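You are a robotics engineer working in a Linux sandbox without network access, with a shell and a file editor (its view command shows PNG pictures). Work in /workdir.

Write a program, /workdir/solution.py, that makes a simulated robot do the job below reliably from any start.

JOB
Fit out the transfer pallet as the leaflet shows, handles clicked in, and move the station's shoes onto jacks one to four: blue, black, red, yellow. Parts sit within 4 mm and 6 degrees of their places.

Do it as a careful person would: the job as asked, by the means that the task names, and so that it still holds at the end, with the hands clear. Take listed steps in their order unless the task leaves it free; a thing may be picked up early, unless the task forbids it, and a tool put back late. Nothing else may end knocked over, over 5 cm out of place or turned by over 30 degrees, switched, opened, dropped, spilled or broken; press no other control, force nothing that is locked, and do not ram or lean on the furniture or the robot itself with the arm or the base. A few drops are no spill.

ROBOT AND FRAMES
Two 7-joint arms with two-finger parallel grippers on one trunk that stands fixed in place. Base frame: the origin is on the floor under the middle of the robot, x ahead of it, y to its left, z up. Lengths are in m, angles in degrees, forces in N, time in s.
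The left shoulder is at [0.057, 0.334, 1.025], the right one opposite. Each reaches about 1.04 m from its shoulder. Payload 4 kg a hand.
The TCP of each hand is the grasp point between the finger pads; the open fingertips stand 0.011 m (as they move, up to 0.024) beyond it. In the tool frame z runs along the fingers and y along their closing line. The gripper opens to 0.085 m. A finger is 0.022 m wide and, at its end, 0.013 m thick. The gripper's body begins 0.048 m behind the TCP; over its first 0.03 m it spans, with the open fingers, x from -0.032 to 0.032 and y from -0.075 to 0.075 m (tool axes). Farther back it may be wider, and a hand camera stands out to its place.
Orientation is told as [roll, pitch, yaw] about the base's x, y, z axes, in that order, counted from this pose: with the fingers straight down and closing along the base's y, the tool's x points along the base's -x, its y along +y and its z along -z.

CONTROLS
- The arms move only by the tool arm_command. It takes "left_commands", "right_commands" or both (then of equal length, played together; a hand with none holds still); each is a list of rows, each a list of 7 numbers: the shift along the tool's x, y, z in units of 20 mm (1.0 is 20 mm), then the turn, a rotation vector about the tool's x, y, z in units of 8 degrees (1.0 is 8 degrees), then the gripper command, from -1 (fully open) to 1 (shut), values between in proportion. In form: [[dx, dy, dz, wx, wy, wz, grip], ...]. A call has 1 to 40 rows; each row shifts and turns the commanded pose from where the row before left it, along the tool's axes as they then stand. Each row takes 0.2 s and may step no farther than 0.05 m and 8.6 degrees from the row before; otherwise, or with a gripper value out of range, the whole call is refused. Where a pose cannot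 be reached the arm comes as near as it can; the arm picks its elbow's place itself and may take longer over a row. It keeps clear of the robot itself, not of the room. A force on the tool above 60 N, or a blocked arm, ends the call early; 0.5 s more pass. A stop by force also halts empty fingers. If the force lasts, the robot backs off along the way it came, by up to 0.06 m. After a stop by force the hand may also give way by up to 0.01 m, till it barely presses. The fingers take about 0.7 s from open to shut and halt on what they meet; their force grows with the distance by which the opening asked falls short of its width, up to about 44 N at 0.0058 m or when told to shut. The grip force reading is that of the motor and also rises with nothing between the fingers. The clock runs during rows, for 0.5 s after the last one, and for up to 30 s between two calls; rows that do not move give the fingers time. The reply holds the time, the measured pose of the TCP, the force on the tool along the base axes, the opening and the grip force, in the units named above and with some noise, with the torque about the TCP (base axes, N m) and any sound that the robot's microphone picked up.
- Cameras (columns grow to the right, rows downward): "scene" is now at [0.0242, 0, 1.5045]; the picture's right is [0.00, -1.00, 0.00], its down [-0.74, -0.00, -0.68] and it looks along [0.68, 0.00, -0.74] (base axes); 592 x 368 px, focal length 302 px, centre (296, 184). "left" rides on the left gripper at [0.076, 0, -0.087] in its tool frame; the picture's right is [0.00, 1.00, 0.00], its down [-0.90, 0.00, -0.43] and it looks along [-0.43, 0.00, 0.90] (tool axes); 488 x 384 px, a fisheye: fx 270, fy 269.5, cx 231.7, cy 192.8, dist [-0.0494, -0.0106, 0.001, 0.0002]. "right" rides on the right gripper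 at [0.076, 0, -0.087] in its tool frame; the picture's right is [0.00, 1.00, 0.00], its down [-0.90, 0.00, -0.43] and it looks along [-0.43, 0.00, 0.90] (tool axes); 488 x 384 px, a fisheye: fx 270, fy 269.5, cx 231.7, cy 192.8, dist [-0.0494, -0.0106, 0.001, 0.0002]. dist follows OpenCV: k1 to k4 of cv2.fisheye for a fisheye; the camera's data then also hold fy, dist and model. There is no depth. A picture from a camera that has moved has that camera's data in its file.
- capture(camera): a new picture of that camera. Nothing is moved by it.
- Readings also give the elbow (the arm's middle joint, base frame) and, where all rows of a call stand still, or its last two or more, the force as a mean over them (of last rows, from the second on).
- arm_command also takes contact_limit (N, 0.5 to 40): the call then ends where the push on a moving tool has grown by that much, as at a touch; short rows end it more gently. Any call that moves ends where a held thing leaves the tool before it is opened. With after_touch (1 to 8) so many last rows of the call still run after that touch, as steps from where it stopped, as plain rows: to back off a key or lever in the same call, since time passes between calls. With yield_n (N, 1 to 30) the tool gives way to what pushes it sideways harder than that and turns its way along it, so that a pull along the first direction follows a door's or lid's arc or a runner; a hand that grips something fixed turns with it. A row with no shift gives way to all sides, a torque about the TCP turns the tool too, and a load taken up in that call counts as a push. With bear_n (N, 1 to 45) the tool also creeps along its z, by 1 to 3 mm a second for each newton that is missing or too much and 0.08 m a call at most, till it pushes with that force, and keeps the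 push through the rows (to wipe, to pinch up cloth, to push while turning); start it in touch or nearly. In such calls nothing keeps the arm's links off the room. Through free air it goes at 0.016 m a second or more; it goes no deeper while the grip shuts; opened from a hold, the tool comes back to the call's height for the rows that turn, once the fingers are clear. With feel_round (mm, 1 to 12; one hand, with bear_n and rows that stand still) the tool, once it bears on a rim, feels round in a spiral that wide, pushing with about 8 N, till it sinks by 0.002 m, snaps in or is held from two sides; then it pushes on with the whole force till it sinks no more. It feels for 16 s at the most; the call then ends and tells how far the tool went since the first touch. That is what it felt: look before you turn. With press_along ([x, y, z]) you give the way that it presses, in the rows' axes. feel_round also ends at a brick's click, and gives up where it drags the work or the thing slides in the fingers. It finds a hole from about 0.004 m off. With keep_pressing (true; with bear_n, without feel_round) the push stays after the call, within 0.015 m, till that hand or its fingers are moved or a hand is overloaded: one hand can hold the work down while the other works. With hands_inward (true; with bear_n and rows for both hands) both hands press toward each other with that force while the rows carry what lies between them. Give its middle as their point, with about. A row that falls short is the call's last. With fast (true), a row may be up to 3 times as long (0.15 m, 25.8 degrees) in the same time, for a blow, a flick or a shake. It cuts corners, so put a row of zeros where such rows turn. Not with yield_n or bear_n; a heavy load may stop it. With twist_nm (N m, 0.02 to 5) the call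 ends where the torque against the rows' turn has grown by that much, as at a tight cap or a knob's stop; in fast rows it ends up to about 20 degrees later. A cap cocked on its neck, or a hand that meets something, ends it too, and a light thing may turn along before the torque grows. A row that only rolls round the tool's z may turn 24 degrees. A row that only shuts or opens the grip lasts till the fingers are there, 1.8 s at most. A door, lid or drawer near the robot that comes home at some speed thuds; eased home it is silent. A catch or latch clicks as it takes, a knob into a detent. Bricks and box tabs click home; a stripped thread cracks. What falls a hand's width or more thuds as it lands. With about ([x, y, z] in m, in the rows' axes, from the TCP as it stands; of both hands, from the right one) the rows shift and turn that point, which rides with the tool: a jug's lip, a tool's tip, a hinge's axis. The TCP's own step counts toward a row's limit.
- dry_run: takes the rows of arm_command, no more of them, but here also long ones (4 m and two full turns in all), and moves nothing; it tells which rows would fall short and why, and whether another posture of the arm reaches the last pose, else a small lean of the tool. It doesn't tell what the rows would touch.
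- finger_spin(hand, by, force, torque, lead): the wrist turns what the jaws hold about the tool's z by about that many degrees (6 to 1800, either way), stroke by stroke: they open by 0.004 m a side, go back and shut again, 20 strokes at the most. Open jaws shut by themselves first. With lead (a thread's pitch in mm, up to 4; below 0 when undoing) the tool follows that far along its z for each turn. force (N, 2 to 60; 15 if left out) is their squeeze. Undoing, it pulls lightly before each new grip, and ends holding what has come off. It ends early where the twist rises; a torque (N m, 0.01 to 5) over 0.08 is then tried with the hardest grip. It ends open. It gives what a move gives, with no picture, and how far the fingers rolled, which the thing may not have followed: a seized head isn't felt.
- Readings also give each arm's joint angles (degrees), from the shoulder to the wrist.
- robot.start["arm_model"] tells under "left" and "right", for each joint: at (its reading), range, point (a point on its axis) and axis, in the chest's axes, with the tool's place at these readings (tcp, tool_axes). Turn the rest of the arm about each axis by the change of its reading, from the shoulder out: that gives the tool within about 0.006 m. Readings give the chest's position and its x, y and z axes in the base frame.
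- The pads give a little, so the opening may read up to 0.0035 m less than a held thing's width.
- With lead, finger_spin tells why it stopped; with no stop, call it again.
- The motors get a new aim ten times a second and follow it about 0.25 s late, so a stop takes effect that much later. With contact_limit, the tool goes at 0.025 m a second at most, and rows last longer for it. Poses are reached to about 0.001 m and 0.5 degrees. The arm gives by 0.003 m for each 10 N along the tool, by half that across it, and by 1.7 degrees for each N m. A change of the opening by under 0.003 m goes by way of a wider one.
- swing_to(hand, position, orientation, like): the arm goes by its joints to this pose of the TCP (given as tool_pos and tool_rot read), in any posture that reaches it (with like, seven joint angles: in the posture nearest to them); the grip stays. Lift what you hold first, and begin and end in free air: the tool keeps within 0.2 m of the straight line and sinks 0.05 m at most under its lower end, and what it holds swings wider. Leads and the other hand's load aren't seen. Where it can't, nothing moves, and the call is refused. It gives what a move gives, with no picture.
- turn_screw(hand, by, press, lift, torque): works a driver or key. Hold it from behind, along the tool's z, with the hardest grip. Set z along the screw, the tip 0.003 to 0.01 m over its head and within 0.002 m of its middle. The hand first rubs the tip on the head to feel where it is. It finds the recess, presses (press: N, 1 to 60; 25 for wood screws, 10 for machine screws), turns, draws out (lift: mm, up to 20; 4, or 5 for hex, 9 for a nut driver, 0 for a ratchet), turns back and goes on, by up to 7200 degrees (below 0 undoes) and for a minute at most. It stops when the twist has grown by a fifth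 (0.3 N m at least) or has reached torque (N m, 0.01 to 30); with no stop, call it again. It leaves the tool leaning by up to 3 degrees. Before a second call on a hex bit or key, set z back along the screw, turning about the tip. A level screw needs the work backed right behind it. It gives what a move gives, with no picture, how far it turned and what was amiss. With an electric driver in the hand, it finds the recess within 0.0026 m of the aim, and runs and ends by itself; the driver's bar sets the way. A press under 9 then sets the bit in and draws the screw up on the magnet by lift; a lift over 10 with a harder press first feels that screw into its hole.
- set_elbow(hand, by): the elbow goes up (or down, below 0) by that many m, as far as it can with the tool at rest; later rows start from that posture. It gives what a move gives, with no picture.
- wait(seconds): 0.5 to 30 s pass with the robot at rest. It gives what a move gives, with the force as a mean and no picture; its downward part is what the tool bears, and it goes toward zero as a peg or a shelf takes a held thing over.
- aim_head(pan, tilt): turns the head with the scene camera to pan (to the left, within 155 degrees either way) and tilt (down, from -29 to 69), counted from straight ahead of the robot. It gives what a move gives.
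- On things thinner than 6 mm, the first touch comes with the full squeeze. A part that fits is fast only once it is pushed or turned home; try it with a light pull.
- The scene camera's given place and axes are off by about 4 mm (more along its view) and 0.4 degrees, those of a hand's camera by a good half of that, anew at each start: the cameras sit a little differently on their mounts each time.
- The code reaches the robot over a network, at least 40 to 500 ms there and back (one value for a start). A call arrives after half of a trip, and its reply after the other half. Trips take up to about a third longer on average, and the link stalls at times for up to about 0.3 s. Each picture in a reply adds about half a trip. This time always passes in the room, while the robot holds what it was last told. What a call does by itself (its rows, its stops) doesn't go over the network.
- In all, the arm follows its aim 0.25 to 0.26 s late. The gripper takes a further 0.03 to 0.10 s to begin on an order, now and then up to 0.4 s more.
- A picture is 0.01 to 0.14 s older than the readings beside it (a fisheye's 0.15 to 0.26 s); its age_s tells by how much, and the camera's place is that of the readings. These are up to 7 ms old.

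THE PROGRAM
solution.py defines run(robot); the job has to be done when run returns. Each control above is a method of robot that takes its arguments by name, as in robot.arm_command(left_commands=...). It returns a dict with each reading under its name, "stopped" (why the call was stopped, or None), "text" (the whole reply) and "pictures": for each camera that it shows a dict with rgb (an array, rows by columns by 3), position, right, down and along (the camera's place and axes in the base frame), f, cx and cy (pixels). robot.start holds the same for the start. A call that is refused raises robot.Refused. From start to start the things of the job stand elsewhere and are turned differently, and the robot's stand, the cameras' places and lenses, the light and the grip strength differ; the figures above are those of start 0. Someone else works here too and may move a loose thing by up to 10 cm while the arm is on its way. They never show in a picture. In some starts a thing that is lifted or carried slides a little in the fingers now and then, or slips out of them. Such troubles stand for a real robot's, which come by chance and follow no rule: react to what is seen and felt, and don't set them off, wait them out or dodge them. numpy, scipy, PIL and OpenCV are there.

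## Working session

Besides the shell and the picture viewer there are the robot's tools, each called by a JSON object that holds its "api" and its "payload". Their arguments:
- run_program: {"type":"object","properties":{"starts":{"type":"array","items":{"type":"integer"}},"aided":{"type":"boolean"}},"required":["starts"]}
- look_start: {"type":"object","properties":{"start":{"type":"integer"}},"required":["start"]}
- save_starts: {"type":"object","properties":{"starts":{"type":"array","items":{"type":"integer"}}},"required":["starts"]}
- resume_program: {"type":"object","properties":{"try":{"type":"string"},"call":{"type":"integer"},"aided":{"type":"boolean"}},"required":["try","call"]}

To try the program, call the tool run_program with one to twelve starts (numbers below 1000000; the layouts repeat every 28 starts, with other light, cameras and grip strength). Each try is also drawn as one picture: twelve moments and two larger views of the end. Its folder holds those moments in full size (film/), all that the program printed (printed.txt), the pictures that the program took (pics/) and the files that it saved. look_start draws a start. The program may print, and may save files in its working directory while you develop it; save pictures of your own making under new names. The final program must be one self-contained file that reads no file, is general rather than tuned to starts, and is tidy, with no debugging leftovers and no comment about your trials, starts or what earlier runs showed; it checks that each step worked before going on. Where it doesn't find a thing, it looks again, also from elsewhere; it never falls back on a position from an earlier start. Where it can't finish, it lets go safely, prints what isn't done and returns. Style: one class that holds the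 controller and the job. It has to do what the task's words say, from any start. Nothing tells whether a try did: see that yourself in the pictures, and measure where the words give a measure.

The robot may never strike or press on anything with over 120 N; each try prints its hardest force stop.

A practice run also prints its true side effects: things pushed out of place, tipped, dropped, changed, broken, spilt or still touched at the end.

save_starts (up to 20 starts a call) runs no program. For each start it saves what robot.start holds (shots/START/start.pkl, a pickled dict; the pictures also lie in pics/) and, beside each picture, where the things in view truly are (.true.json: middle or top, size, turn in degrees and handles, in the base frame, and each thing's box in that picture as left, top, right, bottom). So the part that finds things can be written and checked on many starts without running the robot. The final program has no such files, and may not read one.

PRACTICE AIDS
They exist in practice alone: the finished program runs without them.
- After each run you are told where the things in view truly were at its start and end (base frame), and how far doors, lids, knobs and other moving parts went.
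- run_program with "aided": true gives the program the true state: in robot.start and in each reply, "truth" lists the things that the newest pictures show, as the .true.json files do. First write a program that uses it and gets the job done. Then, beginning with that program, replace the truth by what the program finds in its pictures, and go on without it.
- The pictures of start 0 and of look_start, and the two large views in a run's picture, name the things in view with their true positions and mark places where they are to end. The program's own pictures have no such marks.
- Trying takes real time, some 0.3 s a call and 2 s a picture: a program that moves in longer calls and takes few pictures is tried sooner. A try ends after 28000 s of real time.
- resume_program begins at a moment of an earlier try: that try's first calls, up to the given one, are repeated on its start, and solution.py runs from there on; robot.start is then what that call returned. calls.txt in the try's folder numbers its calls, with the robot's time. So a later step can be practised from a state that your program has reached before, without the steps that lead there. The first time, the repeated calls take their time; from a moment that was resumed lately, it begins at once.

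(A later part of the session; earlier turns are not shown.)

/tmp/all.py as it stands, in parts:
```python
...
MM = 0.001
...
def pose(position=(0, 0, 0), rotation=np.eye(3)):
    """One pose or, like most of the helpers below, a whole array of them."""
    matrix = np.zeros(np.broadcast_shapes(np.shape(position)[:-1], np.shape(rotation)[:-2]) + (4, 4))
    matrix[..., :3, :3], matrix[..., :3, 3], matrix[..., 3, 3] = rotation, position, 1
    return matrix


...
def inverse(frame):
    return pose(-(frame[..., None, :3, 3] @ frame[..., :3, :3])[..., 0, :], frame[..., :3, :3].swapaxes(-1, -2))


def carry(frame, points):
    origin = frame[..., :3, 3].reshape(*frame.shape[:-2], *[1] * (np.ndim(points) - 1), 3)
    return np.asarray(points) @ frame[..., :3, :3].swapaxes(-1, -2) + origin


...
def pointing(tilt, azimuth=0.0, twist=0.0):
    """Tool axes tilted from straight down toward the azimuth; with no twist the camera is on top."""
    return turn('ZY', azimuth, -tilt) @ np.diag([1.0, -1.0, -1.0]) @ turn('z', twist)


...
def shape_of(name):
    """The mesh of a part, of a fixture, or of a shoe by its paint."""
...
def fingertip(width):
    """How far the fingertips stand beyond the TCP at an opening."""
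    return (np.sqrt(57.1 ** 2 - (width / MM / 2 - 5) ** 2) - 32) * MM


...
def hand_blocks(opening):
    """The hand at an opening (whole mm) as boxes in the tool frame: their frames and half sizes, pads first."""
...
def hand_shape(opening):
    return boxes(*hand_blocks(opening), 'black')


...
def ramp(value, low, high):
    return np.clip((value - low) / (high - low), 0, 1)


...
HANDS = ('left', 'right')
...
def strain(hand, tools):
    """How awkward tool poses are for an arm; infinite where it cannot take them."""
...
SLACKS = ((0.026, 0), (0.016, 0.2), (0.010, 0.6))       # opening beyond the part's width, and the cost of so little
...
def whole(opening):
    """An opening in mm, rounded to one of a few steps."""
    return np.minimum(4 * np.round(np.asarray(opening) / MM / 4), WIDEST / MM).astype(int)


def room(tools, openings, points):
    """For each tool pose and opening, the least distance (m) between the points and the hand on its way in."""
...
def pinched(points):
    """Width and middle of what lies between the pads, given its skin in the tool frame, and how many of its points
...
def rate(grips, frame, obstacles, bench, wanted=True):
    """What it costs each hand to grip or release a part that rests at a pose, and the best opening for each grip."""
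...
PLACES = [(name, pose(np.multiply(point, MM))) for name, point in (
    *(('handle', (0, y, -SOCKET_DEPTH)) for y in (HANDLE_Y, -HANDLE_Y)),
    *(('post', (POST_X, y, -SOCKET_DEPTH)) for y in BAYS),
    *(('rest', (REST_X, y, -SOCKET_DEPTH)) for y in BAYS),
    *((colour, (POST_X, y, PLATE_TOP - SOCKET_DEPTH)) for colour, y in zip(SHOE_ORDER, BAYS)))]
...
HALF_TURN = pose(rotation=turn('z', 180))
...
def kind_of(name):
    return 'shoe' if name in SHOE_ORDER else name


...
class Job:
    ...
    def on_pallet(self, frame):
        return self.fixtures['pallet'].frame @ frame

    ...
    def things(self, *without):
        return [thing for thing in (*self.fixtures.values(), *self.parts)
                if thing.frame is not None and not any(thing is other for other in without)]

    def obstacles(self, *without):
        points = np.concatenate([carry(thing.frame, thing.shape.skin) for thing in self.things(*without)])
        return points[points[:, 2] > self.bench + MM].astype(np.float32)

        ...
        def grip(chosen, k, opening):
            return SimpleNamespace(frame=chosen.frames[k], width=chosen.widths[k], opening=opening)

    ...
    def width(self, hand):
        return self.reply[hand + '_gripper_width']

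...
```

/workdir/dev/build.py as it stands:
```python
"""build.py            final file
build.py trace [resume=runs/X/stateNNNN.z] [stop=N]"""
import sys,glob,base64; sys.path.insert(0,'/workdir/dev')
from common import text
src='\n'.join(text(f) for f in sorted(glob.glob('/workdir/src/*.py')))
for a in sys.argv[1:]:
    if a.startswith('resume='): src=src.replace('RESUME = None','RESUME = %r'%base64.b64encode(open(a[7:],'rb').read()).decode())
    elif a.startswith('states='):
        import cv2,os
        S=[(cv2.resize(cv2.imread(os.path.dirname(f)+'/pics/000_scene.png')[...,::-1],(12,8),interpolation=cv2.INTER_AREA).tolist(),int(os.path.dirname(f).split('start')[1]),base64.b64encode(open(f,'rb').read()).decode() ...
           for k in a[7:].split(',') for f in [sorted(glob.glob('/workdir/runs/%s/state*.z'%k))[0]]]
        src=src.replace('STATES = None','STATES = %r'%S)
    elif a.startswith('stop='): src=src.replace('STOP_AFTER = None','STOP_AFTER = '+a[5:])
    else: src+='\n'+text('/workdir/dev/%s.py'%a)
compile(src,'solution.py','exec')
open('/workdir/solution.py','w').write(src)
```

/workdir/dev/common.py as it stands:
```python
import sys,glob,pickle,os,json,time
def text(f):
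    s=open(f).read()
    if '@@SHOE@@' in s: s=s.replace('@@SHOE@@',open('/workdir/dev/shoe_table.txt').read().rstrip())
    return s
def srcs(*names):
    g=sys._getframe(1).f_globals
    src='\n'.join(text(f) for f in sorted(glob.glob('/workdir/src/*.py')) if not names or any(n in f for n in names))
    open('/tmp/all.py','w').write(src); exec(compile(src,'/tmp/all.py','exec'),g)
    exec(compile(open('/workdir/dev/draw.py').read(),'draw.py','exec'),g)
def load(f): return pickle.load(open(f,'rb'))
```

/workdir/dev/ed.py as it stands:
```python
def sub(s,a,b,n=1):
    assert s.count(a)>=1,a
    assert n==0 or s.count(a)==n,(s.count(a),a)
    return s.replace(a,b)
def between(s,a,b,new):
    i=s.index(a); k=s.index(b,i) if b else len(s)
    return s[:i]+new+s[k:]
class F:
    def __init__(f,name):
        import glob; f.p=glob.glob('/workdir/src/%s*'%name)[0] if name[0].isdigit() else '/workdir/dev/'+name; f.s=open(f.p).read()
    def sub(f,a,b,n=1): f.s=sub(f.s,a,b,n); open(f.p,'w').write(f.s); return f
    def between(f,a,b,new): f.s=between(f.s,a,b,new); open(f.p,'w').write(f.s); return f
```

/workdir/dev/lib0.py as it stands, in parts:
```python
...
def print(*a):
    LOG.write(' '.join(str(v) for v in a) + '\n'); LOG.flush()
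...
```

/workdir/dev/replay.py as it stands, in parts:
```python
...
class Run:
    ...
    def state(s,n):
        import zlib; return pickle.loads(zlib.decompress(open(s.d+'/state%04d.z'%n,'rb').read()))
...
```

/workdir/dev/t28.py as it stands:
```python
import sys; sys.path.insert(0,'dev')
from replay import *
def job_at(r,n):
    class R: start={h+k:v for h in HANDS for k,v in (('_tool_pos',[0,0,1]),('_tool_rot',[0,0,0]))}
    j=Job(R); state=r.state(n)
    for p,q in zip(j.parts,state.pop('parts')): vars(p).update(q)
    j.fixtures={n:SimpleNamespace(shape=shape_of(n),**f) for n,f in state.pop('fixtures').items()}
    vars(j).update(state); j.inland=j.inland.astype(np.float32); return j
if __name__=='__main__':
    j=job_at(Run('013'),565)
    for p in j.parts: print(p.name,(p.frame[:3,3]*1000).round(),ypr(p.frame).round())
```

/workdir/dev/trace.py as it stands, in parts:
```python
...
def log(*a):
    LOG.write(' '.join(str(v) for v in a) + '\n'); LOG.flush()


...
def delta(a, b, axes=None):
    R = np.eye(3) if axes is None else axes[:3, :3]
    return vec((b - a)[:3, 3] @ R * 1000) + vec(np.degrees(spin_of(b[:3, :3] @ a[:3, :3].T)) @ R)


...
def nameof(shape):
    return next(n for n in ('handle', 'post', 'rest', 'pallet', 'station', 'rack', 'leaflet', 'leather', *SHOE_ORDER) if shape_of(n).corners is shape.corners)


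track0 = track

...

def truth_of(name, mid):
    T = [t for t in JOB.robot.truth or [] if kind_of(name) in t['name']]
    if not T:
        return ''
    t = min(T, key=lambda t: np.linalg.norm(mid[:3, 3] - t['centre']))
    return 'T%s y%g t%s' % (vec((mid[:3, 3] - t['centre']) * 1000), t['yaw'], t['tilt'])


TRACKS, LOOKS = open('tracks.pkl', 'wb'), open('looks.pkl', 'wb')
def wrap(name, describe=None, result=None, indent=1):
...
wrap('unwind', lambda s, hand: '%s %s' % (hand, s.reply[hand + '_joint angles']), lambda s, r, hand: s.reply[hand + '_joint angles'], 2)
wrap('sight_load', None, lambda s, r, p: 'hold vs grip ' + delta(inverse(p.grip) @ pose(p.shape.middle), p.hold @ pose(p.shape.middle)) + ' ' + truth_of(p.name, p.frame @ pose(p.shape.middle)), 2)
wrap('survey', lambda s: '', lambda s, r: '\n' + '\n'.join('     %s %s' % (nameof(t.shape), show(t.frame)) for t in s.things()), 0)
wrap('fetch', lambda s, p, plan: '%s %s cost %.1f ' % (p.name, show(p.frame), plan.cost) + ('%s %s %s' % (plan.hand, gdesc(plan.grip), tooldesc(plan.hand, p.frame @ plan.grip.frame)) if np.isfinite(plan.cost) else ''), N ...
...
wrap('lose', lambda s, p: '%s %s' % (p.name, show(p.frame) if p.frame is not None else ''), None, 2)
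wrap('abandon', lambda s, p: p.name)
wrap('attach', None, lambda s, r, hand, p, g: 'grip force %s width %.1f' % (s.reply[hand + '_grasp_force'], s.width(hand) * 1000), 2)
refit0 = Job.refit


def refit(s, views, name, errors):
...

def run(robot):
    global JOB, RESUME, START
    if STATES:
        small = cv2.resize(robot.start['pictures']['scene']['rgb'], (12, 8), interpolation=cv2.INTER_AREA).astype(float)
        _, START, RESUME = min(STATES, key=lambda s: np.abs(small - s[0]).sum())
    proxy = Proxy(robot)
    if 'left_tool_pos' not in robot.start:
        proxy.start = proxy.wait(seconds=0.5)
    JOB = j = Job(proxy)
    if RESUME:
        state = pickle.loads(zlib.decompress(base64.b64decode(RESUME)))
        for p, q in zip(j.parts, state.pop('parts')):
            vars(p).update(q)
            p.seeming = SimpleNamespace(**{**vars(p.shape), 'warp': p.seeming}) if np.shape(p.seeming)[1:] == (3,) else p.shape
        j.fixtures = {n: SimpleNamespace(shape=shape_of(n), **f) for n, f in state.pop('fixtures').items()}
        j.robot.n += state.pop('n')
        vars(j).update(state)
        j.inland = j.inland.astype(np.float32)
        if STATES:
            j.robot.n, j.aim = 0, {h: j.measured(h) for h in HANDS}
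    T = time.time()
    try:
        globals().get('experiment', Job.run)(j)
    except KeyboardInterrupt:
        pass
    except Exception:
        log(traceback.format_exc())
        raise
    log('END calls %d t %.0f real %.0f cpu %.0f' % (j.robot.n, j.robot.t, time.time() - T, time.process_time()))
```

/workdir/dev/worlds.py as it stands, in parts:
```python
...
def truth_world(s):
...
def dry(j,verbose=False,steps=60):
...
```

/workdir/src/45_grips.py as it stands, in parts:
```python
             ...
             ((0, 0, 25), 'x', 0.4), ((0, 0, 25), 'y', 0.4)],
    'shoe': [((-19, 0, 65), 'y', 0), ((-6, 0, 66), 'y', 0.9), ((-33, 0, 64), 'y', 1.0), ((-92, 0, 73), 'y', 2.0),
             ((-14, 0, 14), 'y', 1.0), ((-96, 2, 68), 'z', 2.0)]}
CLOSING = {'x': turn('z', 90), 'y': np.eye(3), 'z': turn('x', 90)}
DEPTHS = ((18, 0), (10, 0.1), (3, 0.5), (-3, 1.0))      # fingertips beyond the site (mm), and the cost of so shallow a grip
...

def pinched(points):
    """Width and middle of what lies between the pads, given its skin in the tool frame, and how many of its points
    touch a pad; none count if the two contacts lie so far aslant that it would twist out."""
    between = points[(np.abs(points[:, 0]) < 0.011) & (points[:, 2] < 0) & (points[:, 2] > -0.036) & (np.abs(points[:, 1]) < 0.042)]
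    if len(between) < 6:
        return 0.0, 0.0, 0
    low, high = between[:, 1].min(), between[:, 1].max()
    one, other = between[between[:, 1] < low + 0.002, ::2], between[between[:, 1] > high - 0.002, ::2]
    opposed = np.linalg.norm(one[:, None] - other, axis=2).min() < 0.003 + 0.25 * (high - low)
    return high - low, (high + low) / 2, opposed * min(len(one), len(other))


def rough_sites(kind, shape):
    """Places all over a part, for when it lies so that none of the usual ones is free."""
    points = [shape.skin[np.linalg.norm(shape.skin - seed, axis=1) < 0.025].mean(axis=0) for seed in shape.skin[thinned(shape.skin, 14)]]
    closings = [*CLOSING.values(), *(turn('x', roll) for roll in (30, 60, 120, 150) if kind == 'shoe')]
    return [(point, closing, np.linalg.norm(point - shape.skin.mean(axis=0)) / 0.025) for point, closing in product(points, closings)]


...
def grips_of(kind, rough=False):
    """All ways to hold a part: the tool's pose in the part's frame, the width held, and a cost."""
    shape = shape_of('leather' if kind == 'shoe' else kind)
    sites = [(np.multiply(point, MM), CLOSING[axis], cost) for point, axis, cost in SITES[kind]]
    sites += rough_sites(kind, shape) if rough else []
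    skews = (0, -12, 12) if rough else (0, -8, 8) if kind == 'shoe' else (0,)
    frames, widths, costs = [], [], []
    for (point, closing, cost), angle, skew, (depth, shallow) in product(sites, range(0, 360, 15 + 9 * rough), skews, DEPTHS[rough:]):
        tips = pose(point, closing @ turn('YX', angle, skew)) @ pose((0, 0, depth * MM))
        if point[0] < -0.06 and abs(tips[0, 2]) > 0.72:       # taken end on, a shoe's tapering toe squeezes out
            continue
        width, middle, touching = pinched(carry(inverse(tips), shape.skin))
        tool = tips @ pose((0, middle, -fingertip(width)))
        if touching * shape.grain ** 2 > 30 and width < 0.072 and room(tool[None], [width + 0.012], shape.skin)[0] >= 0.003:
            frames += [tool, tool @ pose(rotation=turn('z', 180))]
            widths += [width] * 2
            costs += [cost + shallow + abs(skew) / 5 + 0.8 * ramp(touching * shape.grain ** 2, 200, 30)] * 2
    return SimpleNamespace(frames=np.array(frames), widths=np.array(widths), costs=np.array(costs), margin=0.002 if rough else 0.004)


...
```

```bash
cd /workdir/dev; cat > t32.py <<'EOF'
from worlds import *
j=truth_world(12)
p=[q for q in j.parts if q.kind=='handle'][0]
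obst=j.obstacles(*[q for q in j.parts if q.kind!='shoe']); seat=j.on_pallet(PLACES[0][1]); print(seat[:3,3])
def exact(tool,opening):
    g=9
    for f,h in zip(*hand_blocks(opening)):
        g=min(g,np.linalg.norm(np.maximum(np.abs(carry(inverse(tool@f),obst))-h,0),axis=1).min())
    return g*1000
print('        ',(0,10,15,22,30,38,45,52,60))
for off in (-30,-22,-10,0,10,22,30,36):
  for depth in (10,3):
    row=[]
    for tilt in (0,10,15,22,30,38,45,52,60):
        tool=seat@pose((off*MM,0,53.5*MM),pointing(tilt))@pose((0,0,depth*MM-fingertip(0.014)))
        st=min(strain(h,tool@t) for h in HANDS for t in (pose(),HALF_TURN))
        row.append('%2.0f/%2.0f %3.1f'%(exact(tool,13),exact(tool,20),st))
    print('%4d %2d'%(off,depth),' | '.join(row))
EOF
python3 t32.py
```

```text
[ 0.76 -0.05  0.75]
         (0, 10, 15, 22, 30, 38, 45, 52, 60)
 -30 10  3/ 1 inf |  3/ 1 0.2 |  2/ 1 0.0 |  4/ 2 0.1 |  5/ 4 0.1 |  7/ 6 0.2 |  8/ 7 0.5 | 11/10 0.7 | 14/13 0.9
 -30  3  2/ 1 inf |  2/ 0 0.2 |  2/ 0 0.0 |  3/ 2 0.1 |  4/ 3 0.1 |  6/ 5 0.2 |  8/ 7 0.5 | 10/ 9 0.7 | 14/13 0.9
 -22 10  3/ 1 inf |  3/ 1 0.3 |  3/ 1 0.0 |  3/ 1 0.1 |  4/ 3 0.1 |  5/ 4 0.2 |  7/ 6 0.5 |  9/ 8 0.7 | 12/12 0.9
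 -22  3  2/ 1 inf |  2/ 0 0.3 |  2/ 1 0.0 |  2/ 0 0.1 |  3/ 2 0.1 |  4/ 3 0.2 |  6/ 5 0.5 |  8/ 7 0.7 | 12/11 0.9
 -10 10  3/ 2 inf |  3/ 2 0.6 |  3/ 2 0.1 |  3/ 1 0.0 |  3/ 2 0.1 |  4/ 2 0.2 |  5/ 4 0.5 |  7/ 6 0.7 | 10/ 9 0.9
 -10  3  2/ 1 inf |  2/ 1 0.6 |  2/ 1 0.1 |  2/ 0 0.0 |  2/ 1 0.1 |  3/ 2 0.2 |  4/ 3 0.5 |  6/ 5 0.7 |  9/ 8 0.9
   0 10  4/ 3 inf |  3/ 2 0.8 |  3/ 2 0.2 |  3/ 2 0.0 |  3/ 2 0.1 |  4/ 2 0.2 |  4/ 3 0.5 |  5/ 4 0.7 |  8/ 7 0.9
   0  3  3/ 2 inf |  2/ 1 0.8 |  2/ 1 0.2 |  2/ 1 0.0 |  2/ 1 0.1 |  3/ 1 0.2 |  3/ 2 0.4 |  4/ 3 0.7 |  7/ 6 0.9
  10 10  4/ 3 inf |  4/ 3 inf |  3/ 2 0.4 |  4/ 2 0.0 |  4/ 2 0.1 |  3/ 2 0.2 |  4/ 3 0.4 |  5/ 4 0.6 |  6/ 5 0.9
  10  3  3/ 2 inf |  3/ 2 inf |  3/ 1 0.4 |  3/ 1 0.0 |  3/ 1 0.1 |  3/ 1 0.2 |  3/ 2 0.4 |  4/ 3 0.6 |  6/ 4 0.9
  22 10  7/ 6 inf |  5/ 4 inf |  5/ 4 0.7 |  5/ 4 0.1 |  4/ 3 0.1 |  4/ 3 0.2 |  4/ 3 0.4 |  4/ 4 0.6 |  6/ 5 0.9
  22  3  6/ 5 inf |  5/ 4 inf |  4/ 3 0.6 |  4/ 3 0.1 |  3/ 2 0.1 |  3/ 2 0.2 |  3/ 2 0.4 |  4/ 3 0.6 |  6/ 4 0.9
  30 10  8/ 7 inf |  7/ 6 inf |  6/ 5 0.9 |  5/ 4 0.1 |  5/ 4 0.1 |  5/ 4 0.2 |  3/ 3 0.3 |  3/ 3 0.6 |  6/ 5 0.9
  30  3  7/ 6 inf |  6/ 5 inf |  6/ 4 0.8 |  5/ 3 0.1 |  4/ 3 0.1 |  4/ 3 0.2 |  4/ 3 0.3 |  4/ 3 0.6 |  6/ 4 0.9
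  36 10  9/ 8 inf |  8/ 7 inf |  8/ 6 inf |  7/ 6 0.2 |  6/ 5 0.1 |  5/ 4 0.1 |  5/ 3 0.3 |  5/ 3 0.6 |  5/ 4 0.9
  36  3  8/ 7 inf |  7/ 6 inf |  7/ 6 1.0 |  6/ 5 0.2 |  5/ 4 0.1 |  5/ 3 0.1 |  4/ 3 0.3 |  4/ 3 0.6 |  5/ 4 0.9
```

```bash
cd /workdir/dev; python3 - <<'EOF'
from ed import F
f=F('45')
f.sub("""SLACKS = ((0.026, 0), (0.016, 0.2), (0.010, 0.6))       # opening beyond the part's width, and the cost of so little
""","""SLACKS = ((0.026, 0), (0.016, 0.2), (0.010, 0.6), (0.006, 0.7))     # opening beyond the part's width, and the cost of so little
""")
f.between('def rate(','def alike','''def rate(grips, frame, obstacles, bench, wanted=True, release=False):
    """What it costs each hand to grip a part that rests at a pose, or to release it there, and the best opening for each grip."""
    tools, margin = frame @ grips.frames, min(grips.margin, 0.002) if release else grips.margin
    costs = np.array([strain(hand, tools) for hand in HANDS]) + 0.25 * (np.degrees(np.arccos(-tools[:, 2, 2].clip(-1, 1))) / 45) ** 2
    usable = np.flatnonzero((np.isfinite(costs) & wanted).any(axis=0))
    lowest = np.array([carry(tools[k], hand_shape(whole(grips.widths[k]).item()).skin)[:, 2].min() for k in usable]) - bench
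    usable, lowest = usable[lowest > grips.margin - 0.003], lowest[lowest > grips.margin - 0.003]
    obstacles = obstacles[np.linalg.norm(obstacles - frame[:3, 3], axis=1) < 0.32]
    crowding, openings = np.full(len(tools), np.inf), np.zeros(len(tools))
    for slack, price in SLACKS[:3 + release]:
        todo = crowding[usable] > price + 0.1
        opening = whole(grips.widths[usable[todo]] + slack) * MM
        gaps = room(tools[usable[todo]], opening, obstacles)
        cost = np.where(gaps >= margin, price + 3 * ramp(gaps, 0.014, 0.002) ** 2 + 0.5 * ramp(lowest[todo], 0.005, 0), np.inf)
        better = cost < crowding[usable[todo]]
        crowding[usable[todo][better]], openings[usable[todo][better]] = cost[better], opening[better]
    return costs + crowding, openings


''')
f=F('50')
f.sub("self.bench, np.isfinite(costs))","self.bench, np.isfinite(costs), True)")
f.sub("rate(catalog, goal.frame, obstacles, self.bench)[0]","rate(catalog, goal.frame, obstacles, self.bench, release=True)[0]")
EOF
export OMP_NUM_THREADS=1; (timeout 570 python3 worlds.py $(seq 0 2 27) > /tmp/d0.txt 2>&1 &) ; timeout 570 python3 worlds.py $(seq 1 2 27) > /tmp/d1.txt 2>&1; sleep 5; cat /tmp/d0.txt /tmp/d1.txt | sort -n
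```

```text
0  hr1. hr5. pl2. pr1. pr0. pl6B pr1. rr1. rr0. rr0. rr0. Bll1(-20). Bkr3(-20s). Rl11H(-5). Yl6(-16)S Yr3(-20s). 70s
1  hr2. hr7. pr1. pr0. pl6B pr1. pl6B pl2. rr1. rr0. rr0. rr0. Bll3(-20s). Bkr5(-30). Rl10(-20)S Rr6(-41s). Yr1(-20). 102s
2  hr0. rr5B hl5. pr1. pr2. pl8B pr1. pr5. rr1. rr0. rr0. rr0. Blr1(-20). Bkr1(-20). Rl14H(-8). Yr4(-27s). 105s
3  hr1. hr9H. pl2. pr2. pr0. pr4. rr0. rr0. rr0. rr0. Blr1(-20). Bkr4(-38s). Rl8H(-22). Yl5(-16)S Yr1(-20). 54s
4  hr1. hr5. pl3. pr3. pr1. pl6B pl3. rr0. rr0. rr0. rr0. Bll2(-20). Bkl5(-30). Rl8H(-18). Yr3(-20s). 47s
5  hr0. hl5. pr2. pr1. pr1. pl6B pr1. rr0. rr0. rr0. rr0. Blr1(-20). Bkl5(-24)S Bkr1(-24). Rl11H(-8). Yr3(-20s). 55s
6  hr1. hr11H. pl2. pr1. pr1. pl5B pr1. rr0. rr0. rr0. rr0. Bll3(-20s). Bkr5(-30). Rl10(-20)B Rr2(-18). Yr1(-20). 43s
7  hr1. hr5. pr1. pr0. pr3. pl5B pr1. rr1. rr0. rr0. rr0. Bll3(-20s). Bkr1(-24). Rl12H(-8). Yr4(-38s). 43s
8  hr1. hr6. pr0. pr1. pl4. pl8B pr1. rr1. rr1. rr0. rr0. Blr1(-20). Bkr1(-20). Rl8H(-22). Yr4(-38s). 61s
9  hr1. rr4B hr5. pl2. pl2. pr1. pr1. rr0. rr0. rr0. rr0. Bll1(-20). Bkr3(-20s). Rl18(-97s)B Rl9H(-5). Yl6(-16)S Yr3(-20s). 75s
10  hr1. hr7. pl2. pr1. pr0. pr4. rr0. rr0. rr0. rr0. Blr1(-20). Bkr4(-38s). Rl9H(-8). Yl5(-16)S Yr1(-20). 40s
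11  hr1. hl5. pl3. pr2. pr4. pl9B pr1. rl2. rr0. rr0. rr0. Bll4(-24s). Bkl8(-95s). Rr5(-41s). Yr1(-20). 33s
12  hr1. hl6. pr2. pr1. pr2. pl4. rr1. rr0. rr0. rr0. Blr1(-20). Bkl5(-24)S Bkr1(-24). Rr4(-38s). Yl5(-16)S Yr1(-20). 37s
13  hr1. hr6. pr1. pr0. pr1. pr4. rr0. rr0. rr0. rr0. Blr1(-20). Bkr4(-38s). Rl21H(-85)S Rr1(-20). Yl5(-16)S Yr1(-20). 45s
14  hr1. hr11H. pr1. pr0. pl5B pr1. pr5. rr0. rr0. rr0. rr0. Blr4(-30). Bkr1(-20). Rr2(-20). Yl5(-16)S Yr1(-20). 60s
15  hr1. hr6. pl3. pr1. pr1. pr7B pr1. rr0. rr0. rr0. rr0. Bll3(-20s). Bkr1(-24). Rl10H(-93). Yr4(-38s). 49s
16  hr2. hl5. pl3. pr1. pr0. pr6B pr1. rr0. rr0. rr0. rr0. Blr4(-30). Bkl8(-95s). Rl10H(-22). Yr1(-20). 33s
17  hr1. hl6. pl2. pr1. pr1. pl7B pr1. rl1. rr0. rr0. rr0. Bll2(-20). Bkl6(-91). Rr3(-20s). Yr6(-30s). 36s
19  hr0. hl5. pr0. pr1. pr1. pr4. rr0. rr0. rr0. rr0. Bll5(-30). Bkr3(-38). Rl8H(-22). Yr1(-20). 26s
```

```bash
cd /workdir/dev; python3 - <<'EOF'
from ed import F
f=F('45')
f.sub("""    'shoe': [((-19, 0, 65), 'y', 0), ((-6, 0, 66), 'y', 0.9), ((-33, 0, 64), 'y', 1.0), ((-92, 0, 73), 'y', 2.0),
             ((-14, 0, 14), 'y', 1.0), ((-96, 2, 68), 'z', 2.0)]}
""","""    'shoe': [((-19, 0, 65), 'y', 0), ((-6, 0, 66), 'y', 0), ((-30, 0, 64), 'y', 0), ((-92, 0, 73), 'y', 0),
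             ((-14, 0, 14), 'y', 1.0), ((-96, 2, 68), 'z', 0)]}
SHOE_SAG = ((-120, -95, -75, -55, -35, -20, -8, 10), (3.5, 2, 2.5, 3, 0.8, 0, 0.4, 1.5))     # cost by the x (mm) at which the pads touch a shoe
""")
f.between("def pinched","def rough_sites",'''def pinched(points):
    """Width and middle of what lies between the pads, given its skin in the tool frame, and how many of its points
    touch a pad; none count if the two contacts lie so far aslant that it would twist out."""
    between = points[(np.abs(points[:, 0]) < 0.011) & (points[:, 2] < 0) & (points[:, 2] > -0.036) & (np.abs(points[:, 1]) < 0.042)]
    if len(between) < 6:
        return 0.0, np.zeros(3), 0
    low, high = between[:, 1].min(), between[:, 1].max()
    one, other = between[between[:, 1] < low + 0.002], between[between[:, 1] > high - 0.002]
    opposed = np.linalg.norm(one[:, None, ::2] - other[:, ::2], axis=2).min() < 0.003 + 0.25 * (high - low)
    middle = (one.mean(axis=0) + other.mean(axis=0)) / 2 * (1, 0, 1) + (0, (high + low) / 2, 0)
    return high - low, middle, opposed * min(len(one), len(other))


''')
f.sub("tool = tips @ pose((0, middle, -fingertip(width)))\n","tool = tips @ pose((0, middle[1], -fingertip(width)))\n        sag = np.interp(carry(tips, middle)[0] / MM, *SHOE_SAG) if kind == 'shoe' else 0\n")
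f.sub("[cost + shallow + abs(skew) / 5","[cost + sag + shallow + abs(skew) / 5")
t=F('trace.py')
t.between("track0 = track","def truth_of",'''DEPTH = [0]


def logged(plain, label):
    def tracked(views, shape, start, errors, axes=None):
        DEPTH[0] += 1
        try:
            seen = plain(views, shape, start, errors, axes)
        finally:
            DEPTH[0] -= 1
        if not DEPTH[0]:
            mid = pose(shape.middle)
            log('    ' + label, nameof(shape), 'pic', '+'.join(str(v.number) for v in views), 'm%.2f l%.2f c%.1f' % (seen.match, seen.like, seen.covered),
                'pads' if axes is not None else 'base', delta(start @ mid, seen.frame @ mid, axes), truth_of(nameof(shape), seen.frame @ mid) if axes is None else '')
            for v in views:
                pickle.dump((v.number, nameof(shape), start, errors, axes, seen.frame, [(nameof(t.shape), t.frame) for t in JOB.things() if t.shape.corners is not shape.corners or t.frame is not start]), TRACKS); TRACKS.flush()
        return seen
    return tracked


track, follow = logged(track, 'track'), logged(follow, 'follow')


''')
t.sub("""wrap('abandon', lambda s, p: p.name)""","""wrap('abandon', lambda s, p: p.name)
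wrap('inspect', lambda s, p: p.name)
wrap('measure_load', None, lambda s, r, p: '%s hold vs grip %s %s bar %.2f' % (r, delta(inverse(p.grip) @ pose(p.shape.middle), p.hold @ pose(p.shape.middle)), truth_of(p.name, p.frame @ pose(p.shape.middle)), p.bar), 2)
wrap('press', lambda s, p: p.name, lambda s, r, p: p.clicked, 0)
wrap('drag', lambda s, p: p.name)""")
t.sub("""+ ' ' + truth_of(p.name, p.frame @ pose(p.shape.middle)), 2)
wrap('survey'""","""+ ' ' + truth_of(p.name, p.frame @ pose(p.shape.middle)) + ' UNSURE' * bool(p.unsure), 2)
wrap('survey'""")
t.sub("'grip force %s width %.1f' % (s.reply[hand + '_grasp_force'], s.width(hand) * 1000)","'grip force %s width %.1f bar %.2f' % (s.reply[hand + '_grasp_force'], s.width(hand) * 1000, p.bar)")
t.sub("""    log('END calls""","""    try:
        verdict(j)
    except Exception:
        log(traceback.format_exc())
    log('END calls""")
t.sub("""def run(robot):""","""def verdict(j):
    if not j.robot.truth:
        return
    T = j.robot.capture(camera='scene')['truth']
    y0 = round(j.fixtures['pallet'].frame[1, 3] / 0.05 - 0.1) * 0.05 + 0.005
    out = []
    for name, place in PLACES:
        mid = np.array([0.76, y0, 0.764]) + carry(place, shape_of(name).middle)
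        own = [t for t in T if kind_of(name) in t['name']]
        if own:
            t = min(own, key=lambda t: np.linalg.norm(mid - t['centre']))
            d, yaw = np.linalg.norm(mid - t['centre']) * 1000, t['yaw'] % 90
            out.append('%s %.0f/%.0f/%s%s' % (name[:3], d, min(yaw, 90 - yaw), t['tilt'], '!' * bool(d > 4 or min(yaw, 90 - yaw) > 5 or t['tilt'] > 5)))
    log('VERDICT', ' '.join(out))


def run(robot):""")
t.sub("""        for p, q in zip(j.parts, state.pop('parts')):
            vars(p).update(q)""","""        for p, q in zip(j.parts, state.pop('parts')):
            vars(p).update(q)""")
EOF
cat > t38.py <<'EOF'
from worlds import *
j=truth_world(1); dry(j,False,26); dry(j,True)
EOF
export OMP_NUM_THREADS=1; python3 t38.py & python3 worlds.py 12 16 11 19 21 22; wait
```

```text
12  hr1. hl6. pr2. pr1. pr2. pl4. rr1. rr0. rr0. rr0. Blr1(-20). Bkl5(-24)S Bkr1(-24). Rr4(-35s). Yl5(-20)S Yr1(-20). 66s
black [0.82 0.14 0.79] right cost 5.5 at [-21.  -2.  67.] z [ 0.7  0.  -0.7] w 42 o 68 tilt 45 az -0 str 0.5 5.0s
      put on pallet [ 0.82 -0.2   0.8 ] cost 2.5 tilt 45 az 0 str 1.7 rel 68 0.0s
red [0.78 0.45 0.76] left cost 9.9 at [-16.  -1.  55.] z [ 0.3  0.  -1. ] w 43 o 68 tilt 41 az 76 str 0.5 11.5s
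      put on station [0.82 0.14 0.78] cost 9.0 tilt 15 az 0 str 0.4 rel 68 8.8s
red [0.82 0.14 0.78] right cost 5.5 at [-31.  -2.  66.] z [ 0.5  0.1 -0.9] w 44 o 68 tilt 31 az 16 str 1.0 4.5s
      put on pallet [ 0.82 -0.29  0.8 ] cost 0.2 tilt 31 az 16 str 0.1 rel 68 0.0s
yellow [0.82 0.05 0.79] right cost 1.2 at [-14.  -1.  56.] z [ 0.5  0.  -0.9] w 43 o 68 tilt 30 az -0 str 0.6 1.1s
      put on pallet [ 0.82 -0.38  0.8 ] cost 0.4 tilt 30 az 0 str 0.1 rel 68 0.0s
16  hr2. hl5. pl3. pr1. pr0. pr6B pr1. rr0. rr0. rr0. rr0. Blr4(-30). Bkl8(-95s). Rl10H(-20). Yr1(-20). 42s
11  hr1. hl5. pl3. pr2. pr4. pl9B pr1. rl2. rr0. rr0. rr0. Bll4(-24s). Bkl8(-95s). Rr6(-38s). Yr1(-20). 40s
19  hr0. hl5. pr0. pr1. pr1. pr4. rr0. rr0. rr0. rr0. Bll5(-30). Bkr3(-35). Rl9H(-20). Yr1(-20). 26s
21  hr1. hr12H. pr1. pr1. pr0. pl3. rr0. rr0. rr0. rr0. Blr4(-30). Bkl8(-95s). Rl10(-20)B Rr1(-18). Yr1(-20). 48s
22  hr0. hl5. pr1. pr2. pl5B pr1. pl5B pr1. rr0. rr0. rr0. rr0. Blr1(-20). Bkr4(-27s). Rl10H(-7). Yr1(-20). 60s
```

```bash
cd /workdir; python3 dev/build.py trace; (for i in $(seq 1 240); do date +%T; free -m | sed -n 2p; ps -eo rss,pcpu,comm --sort=-rss | head -4 | tail -3 | tr '\n' ' '; echo; sleep 15; done > /tmp/mon.txt 2>&1 &)
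```

```text
(no output)
```

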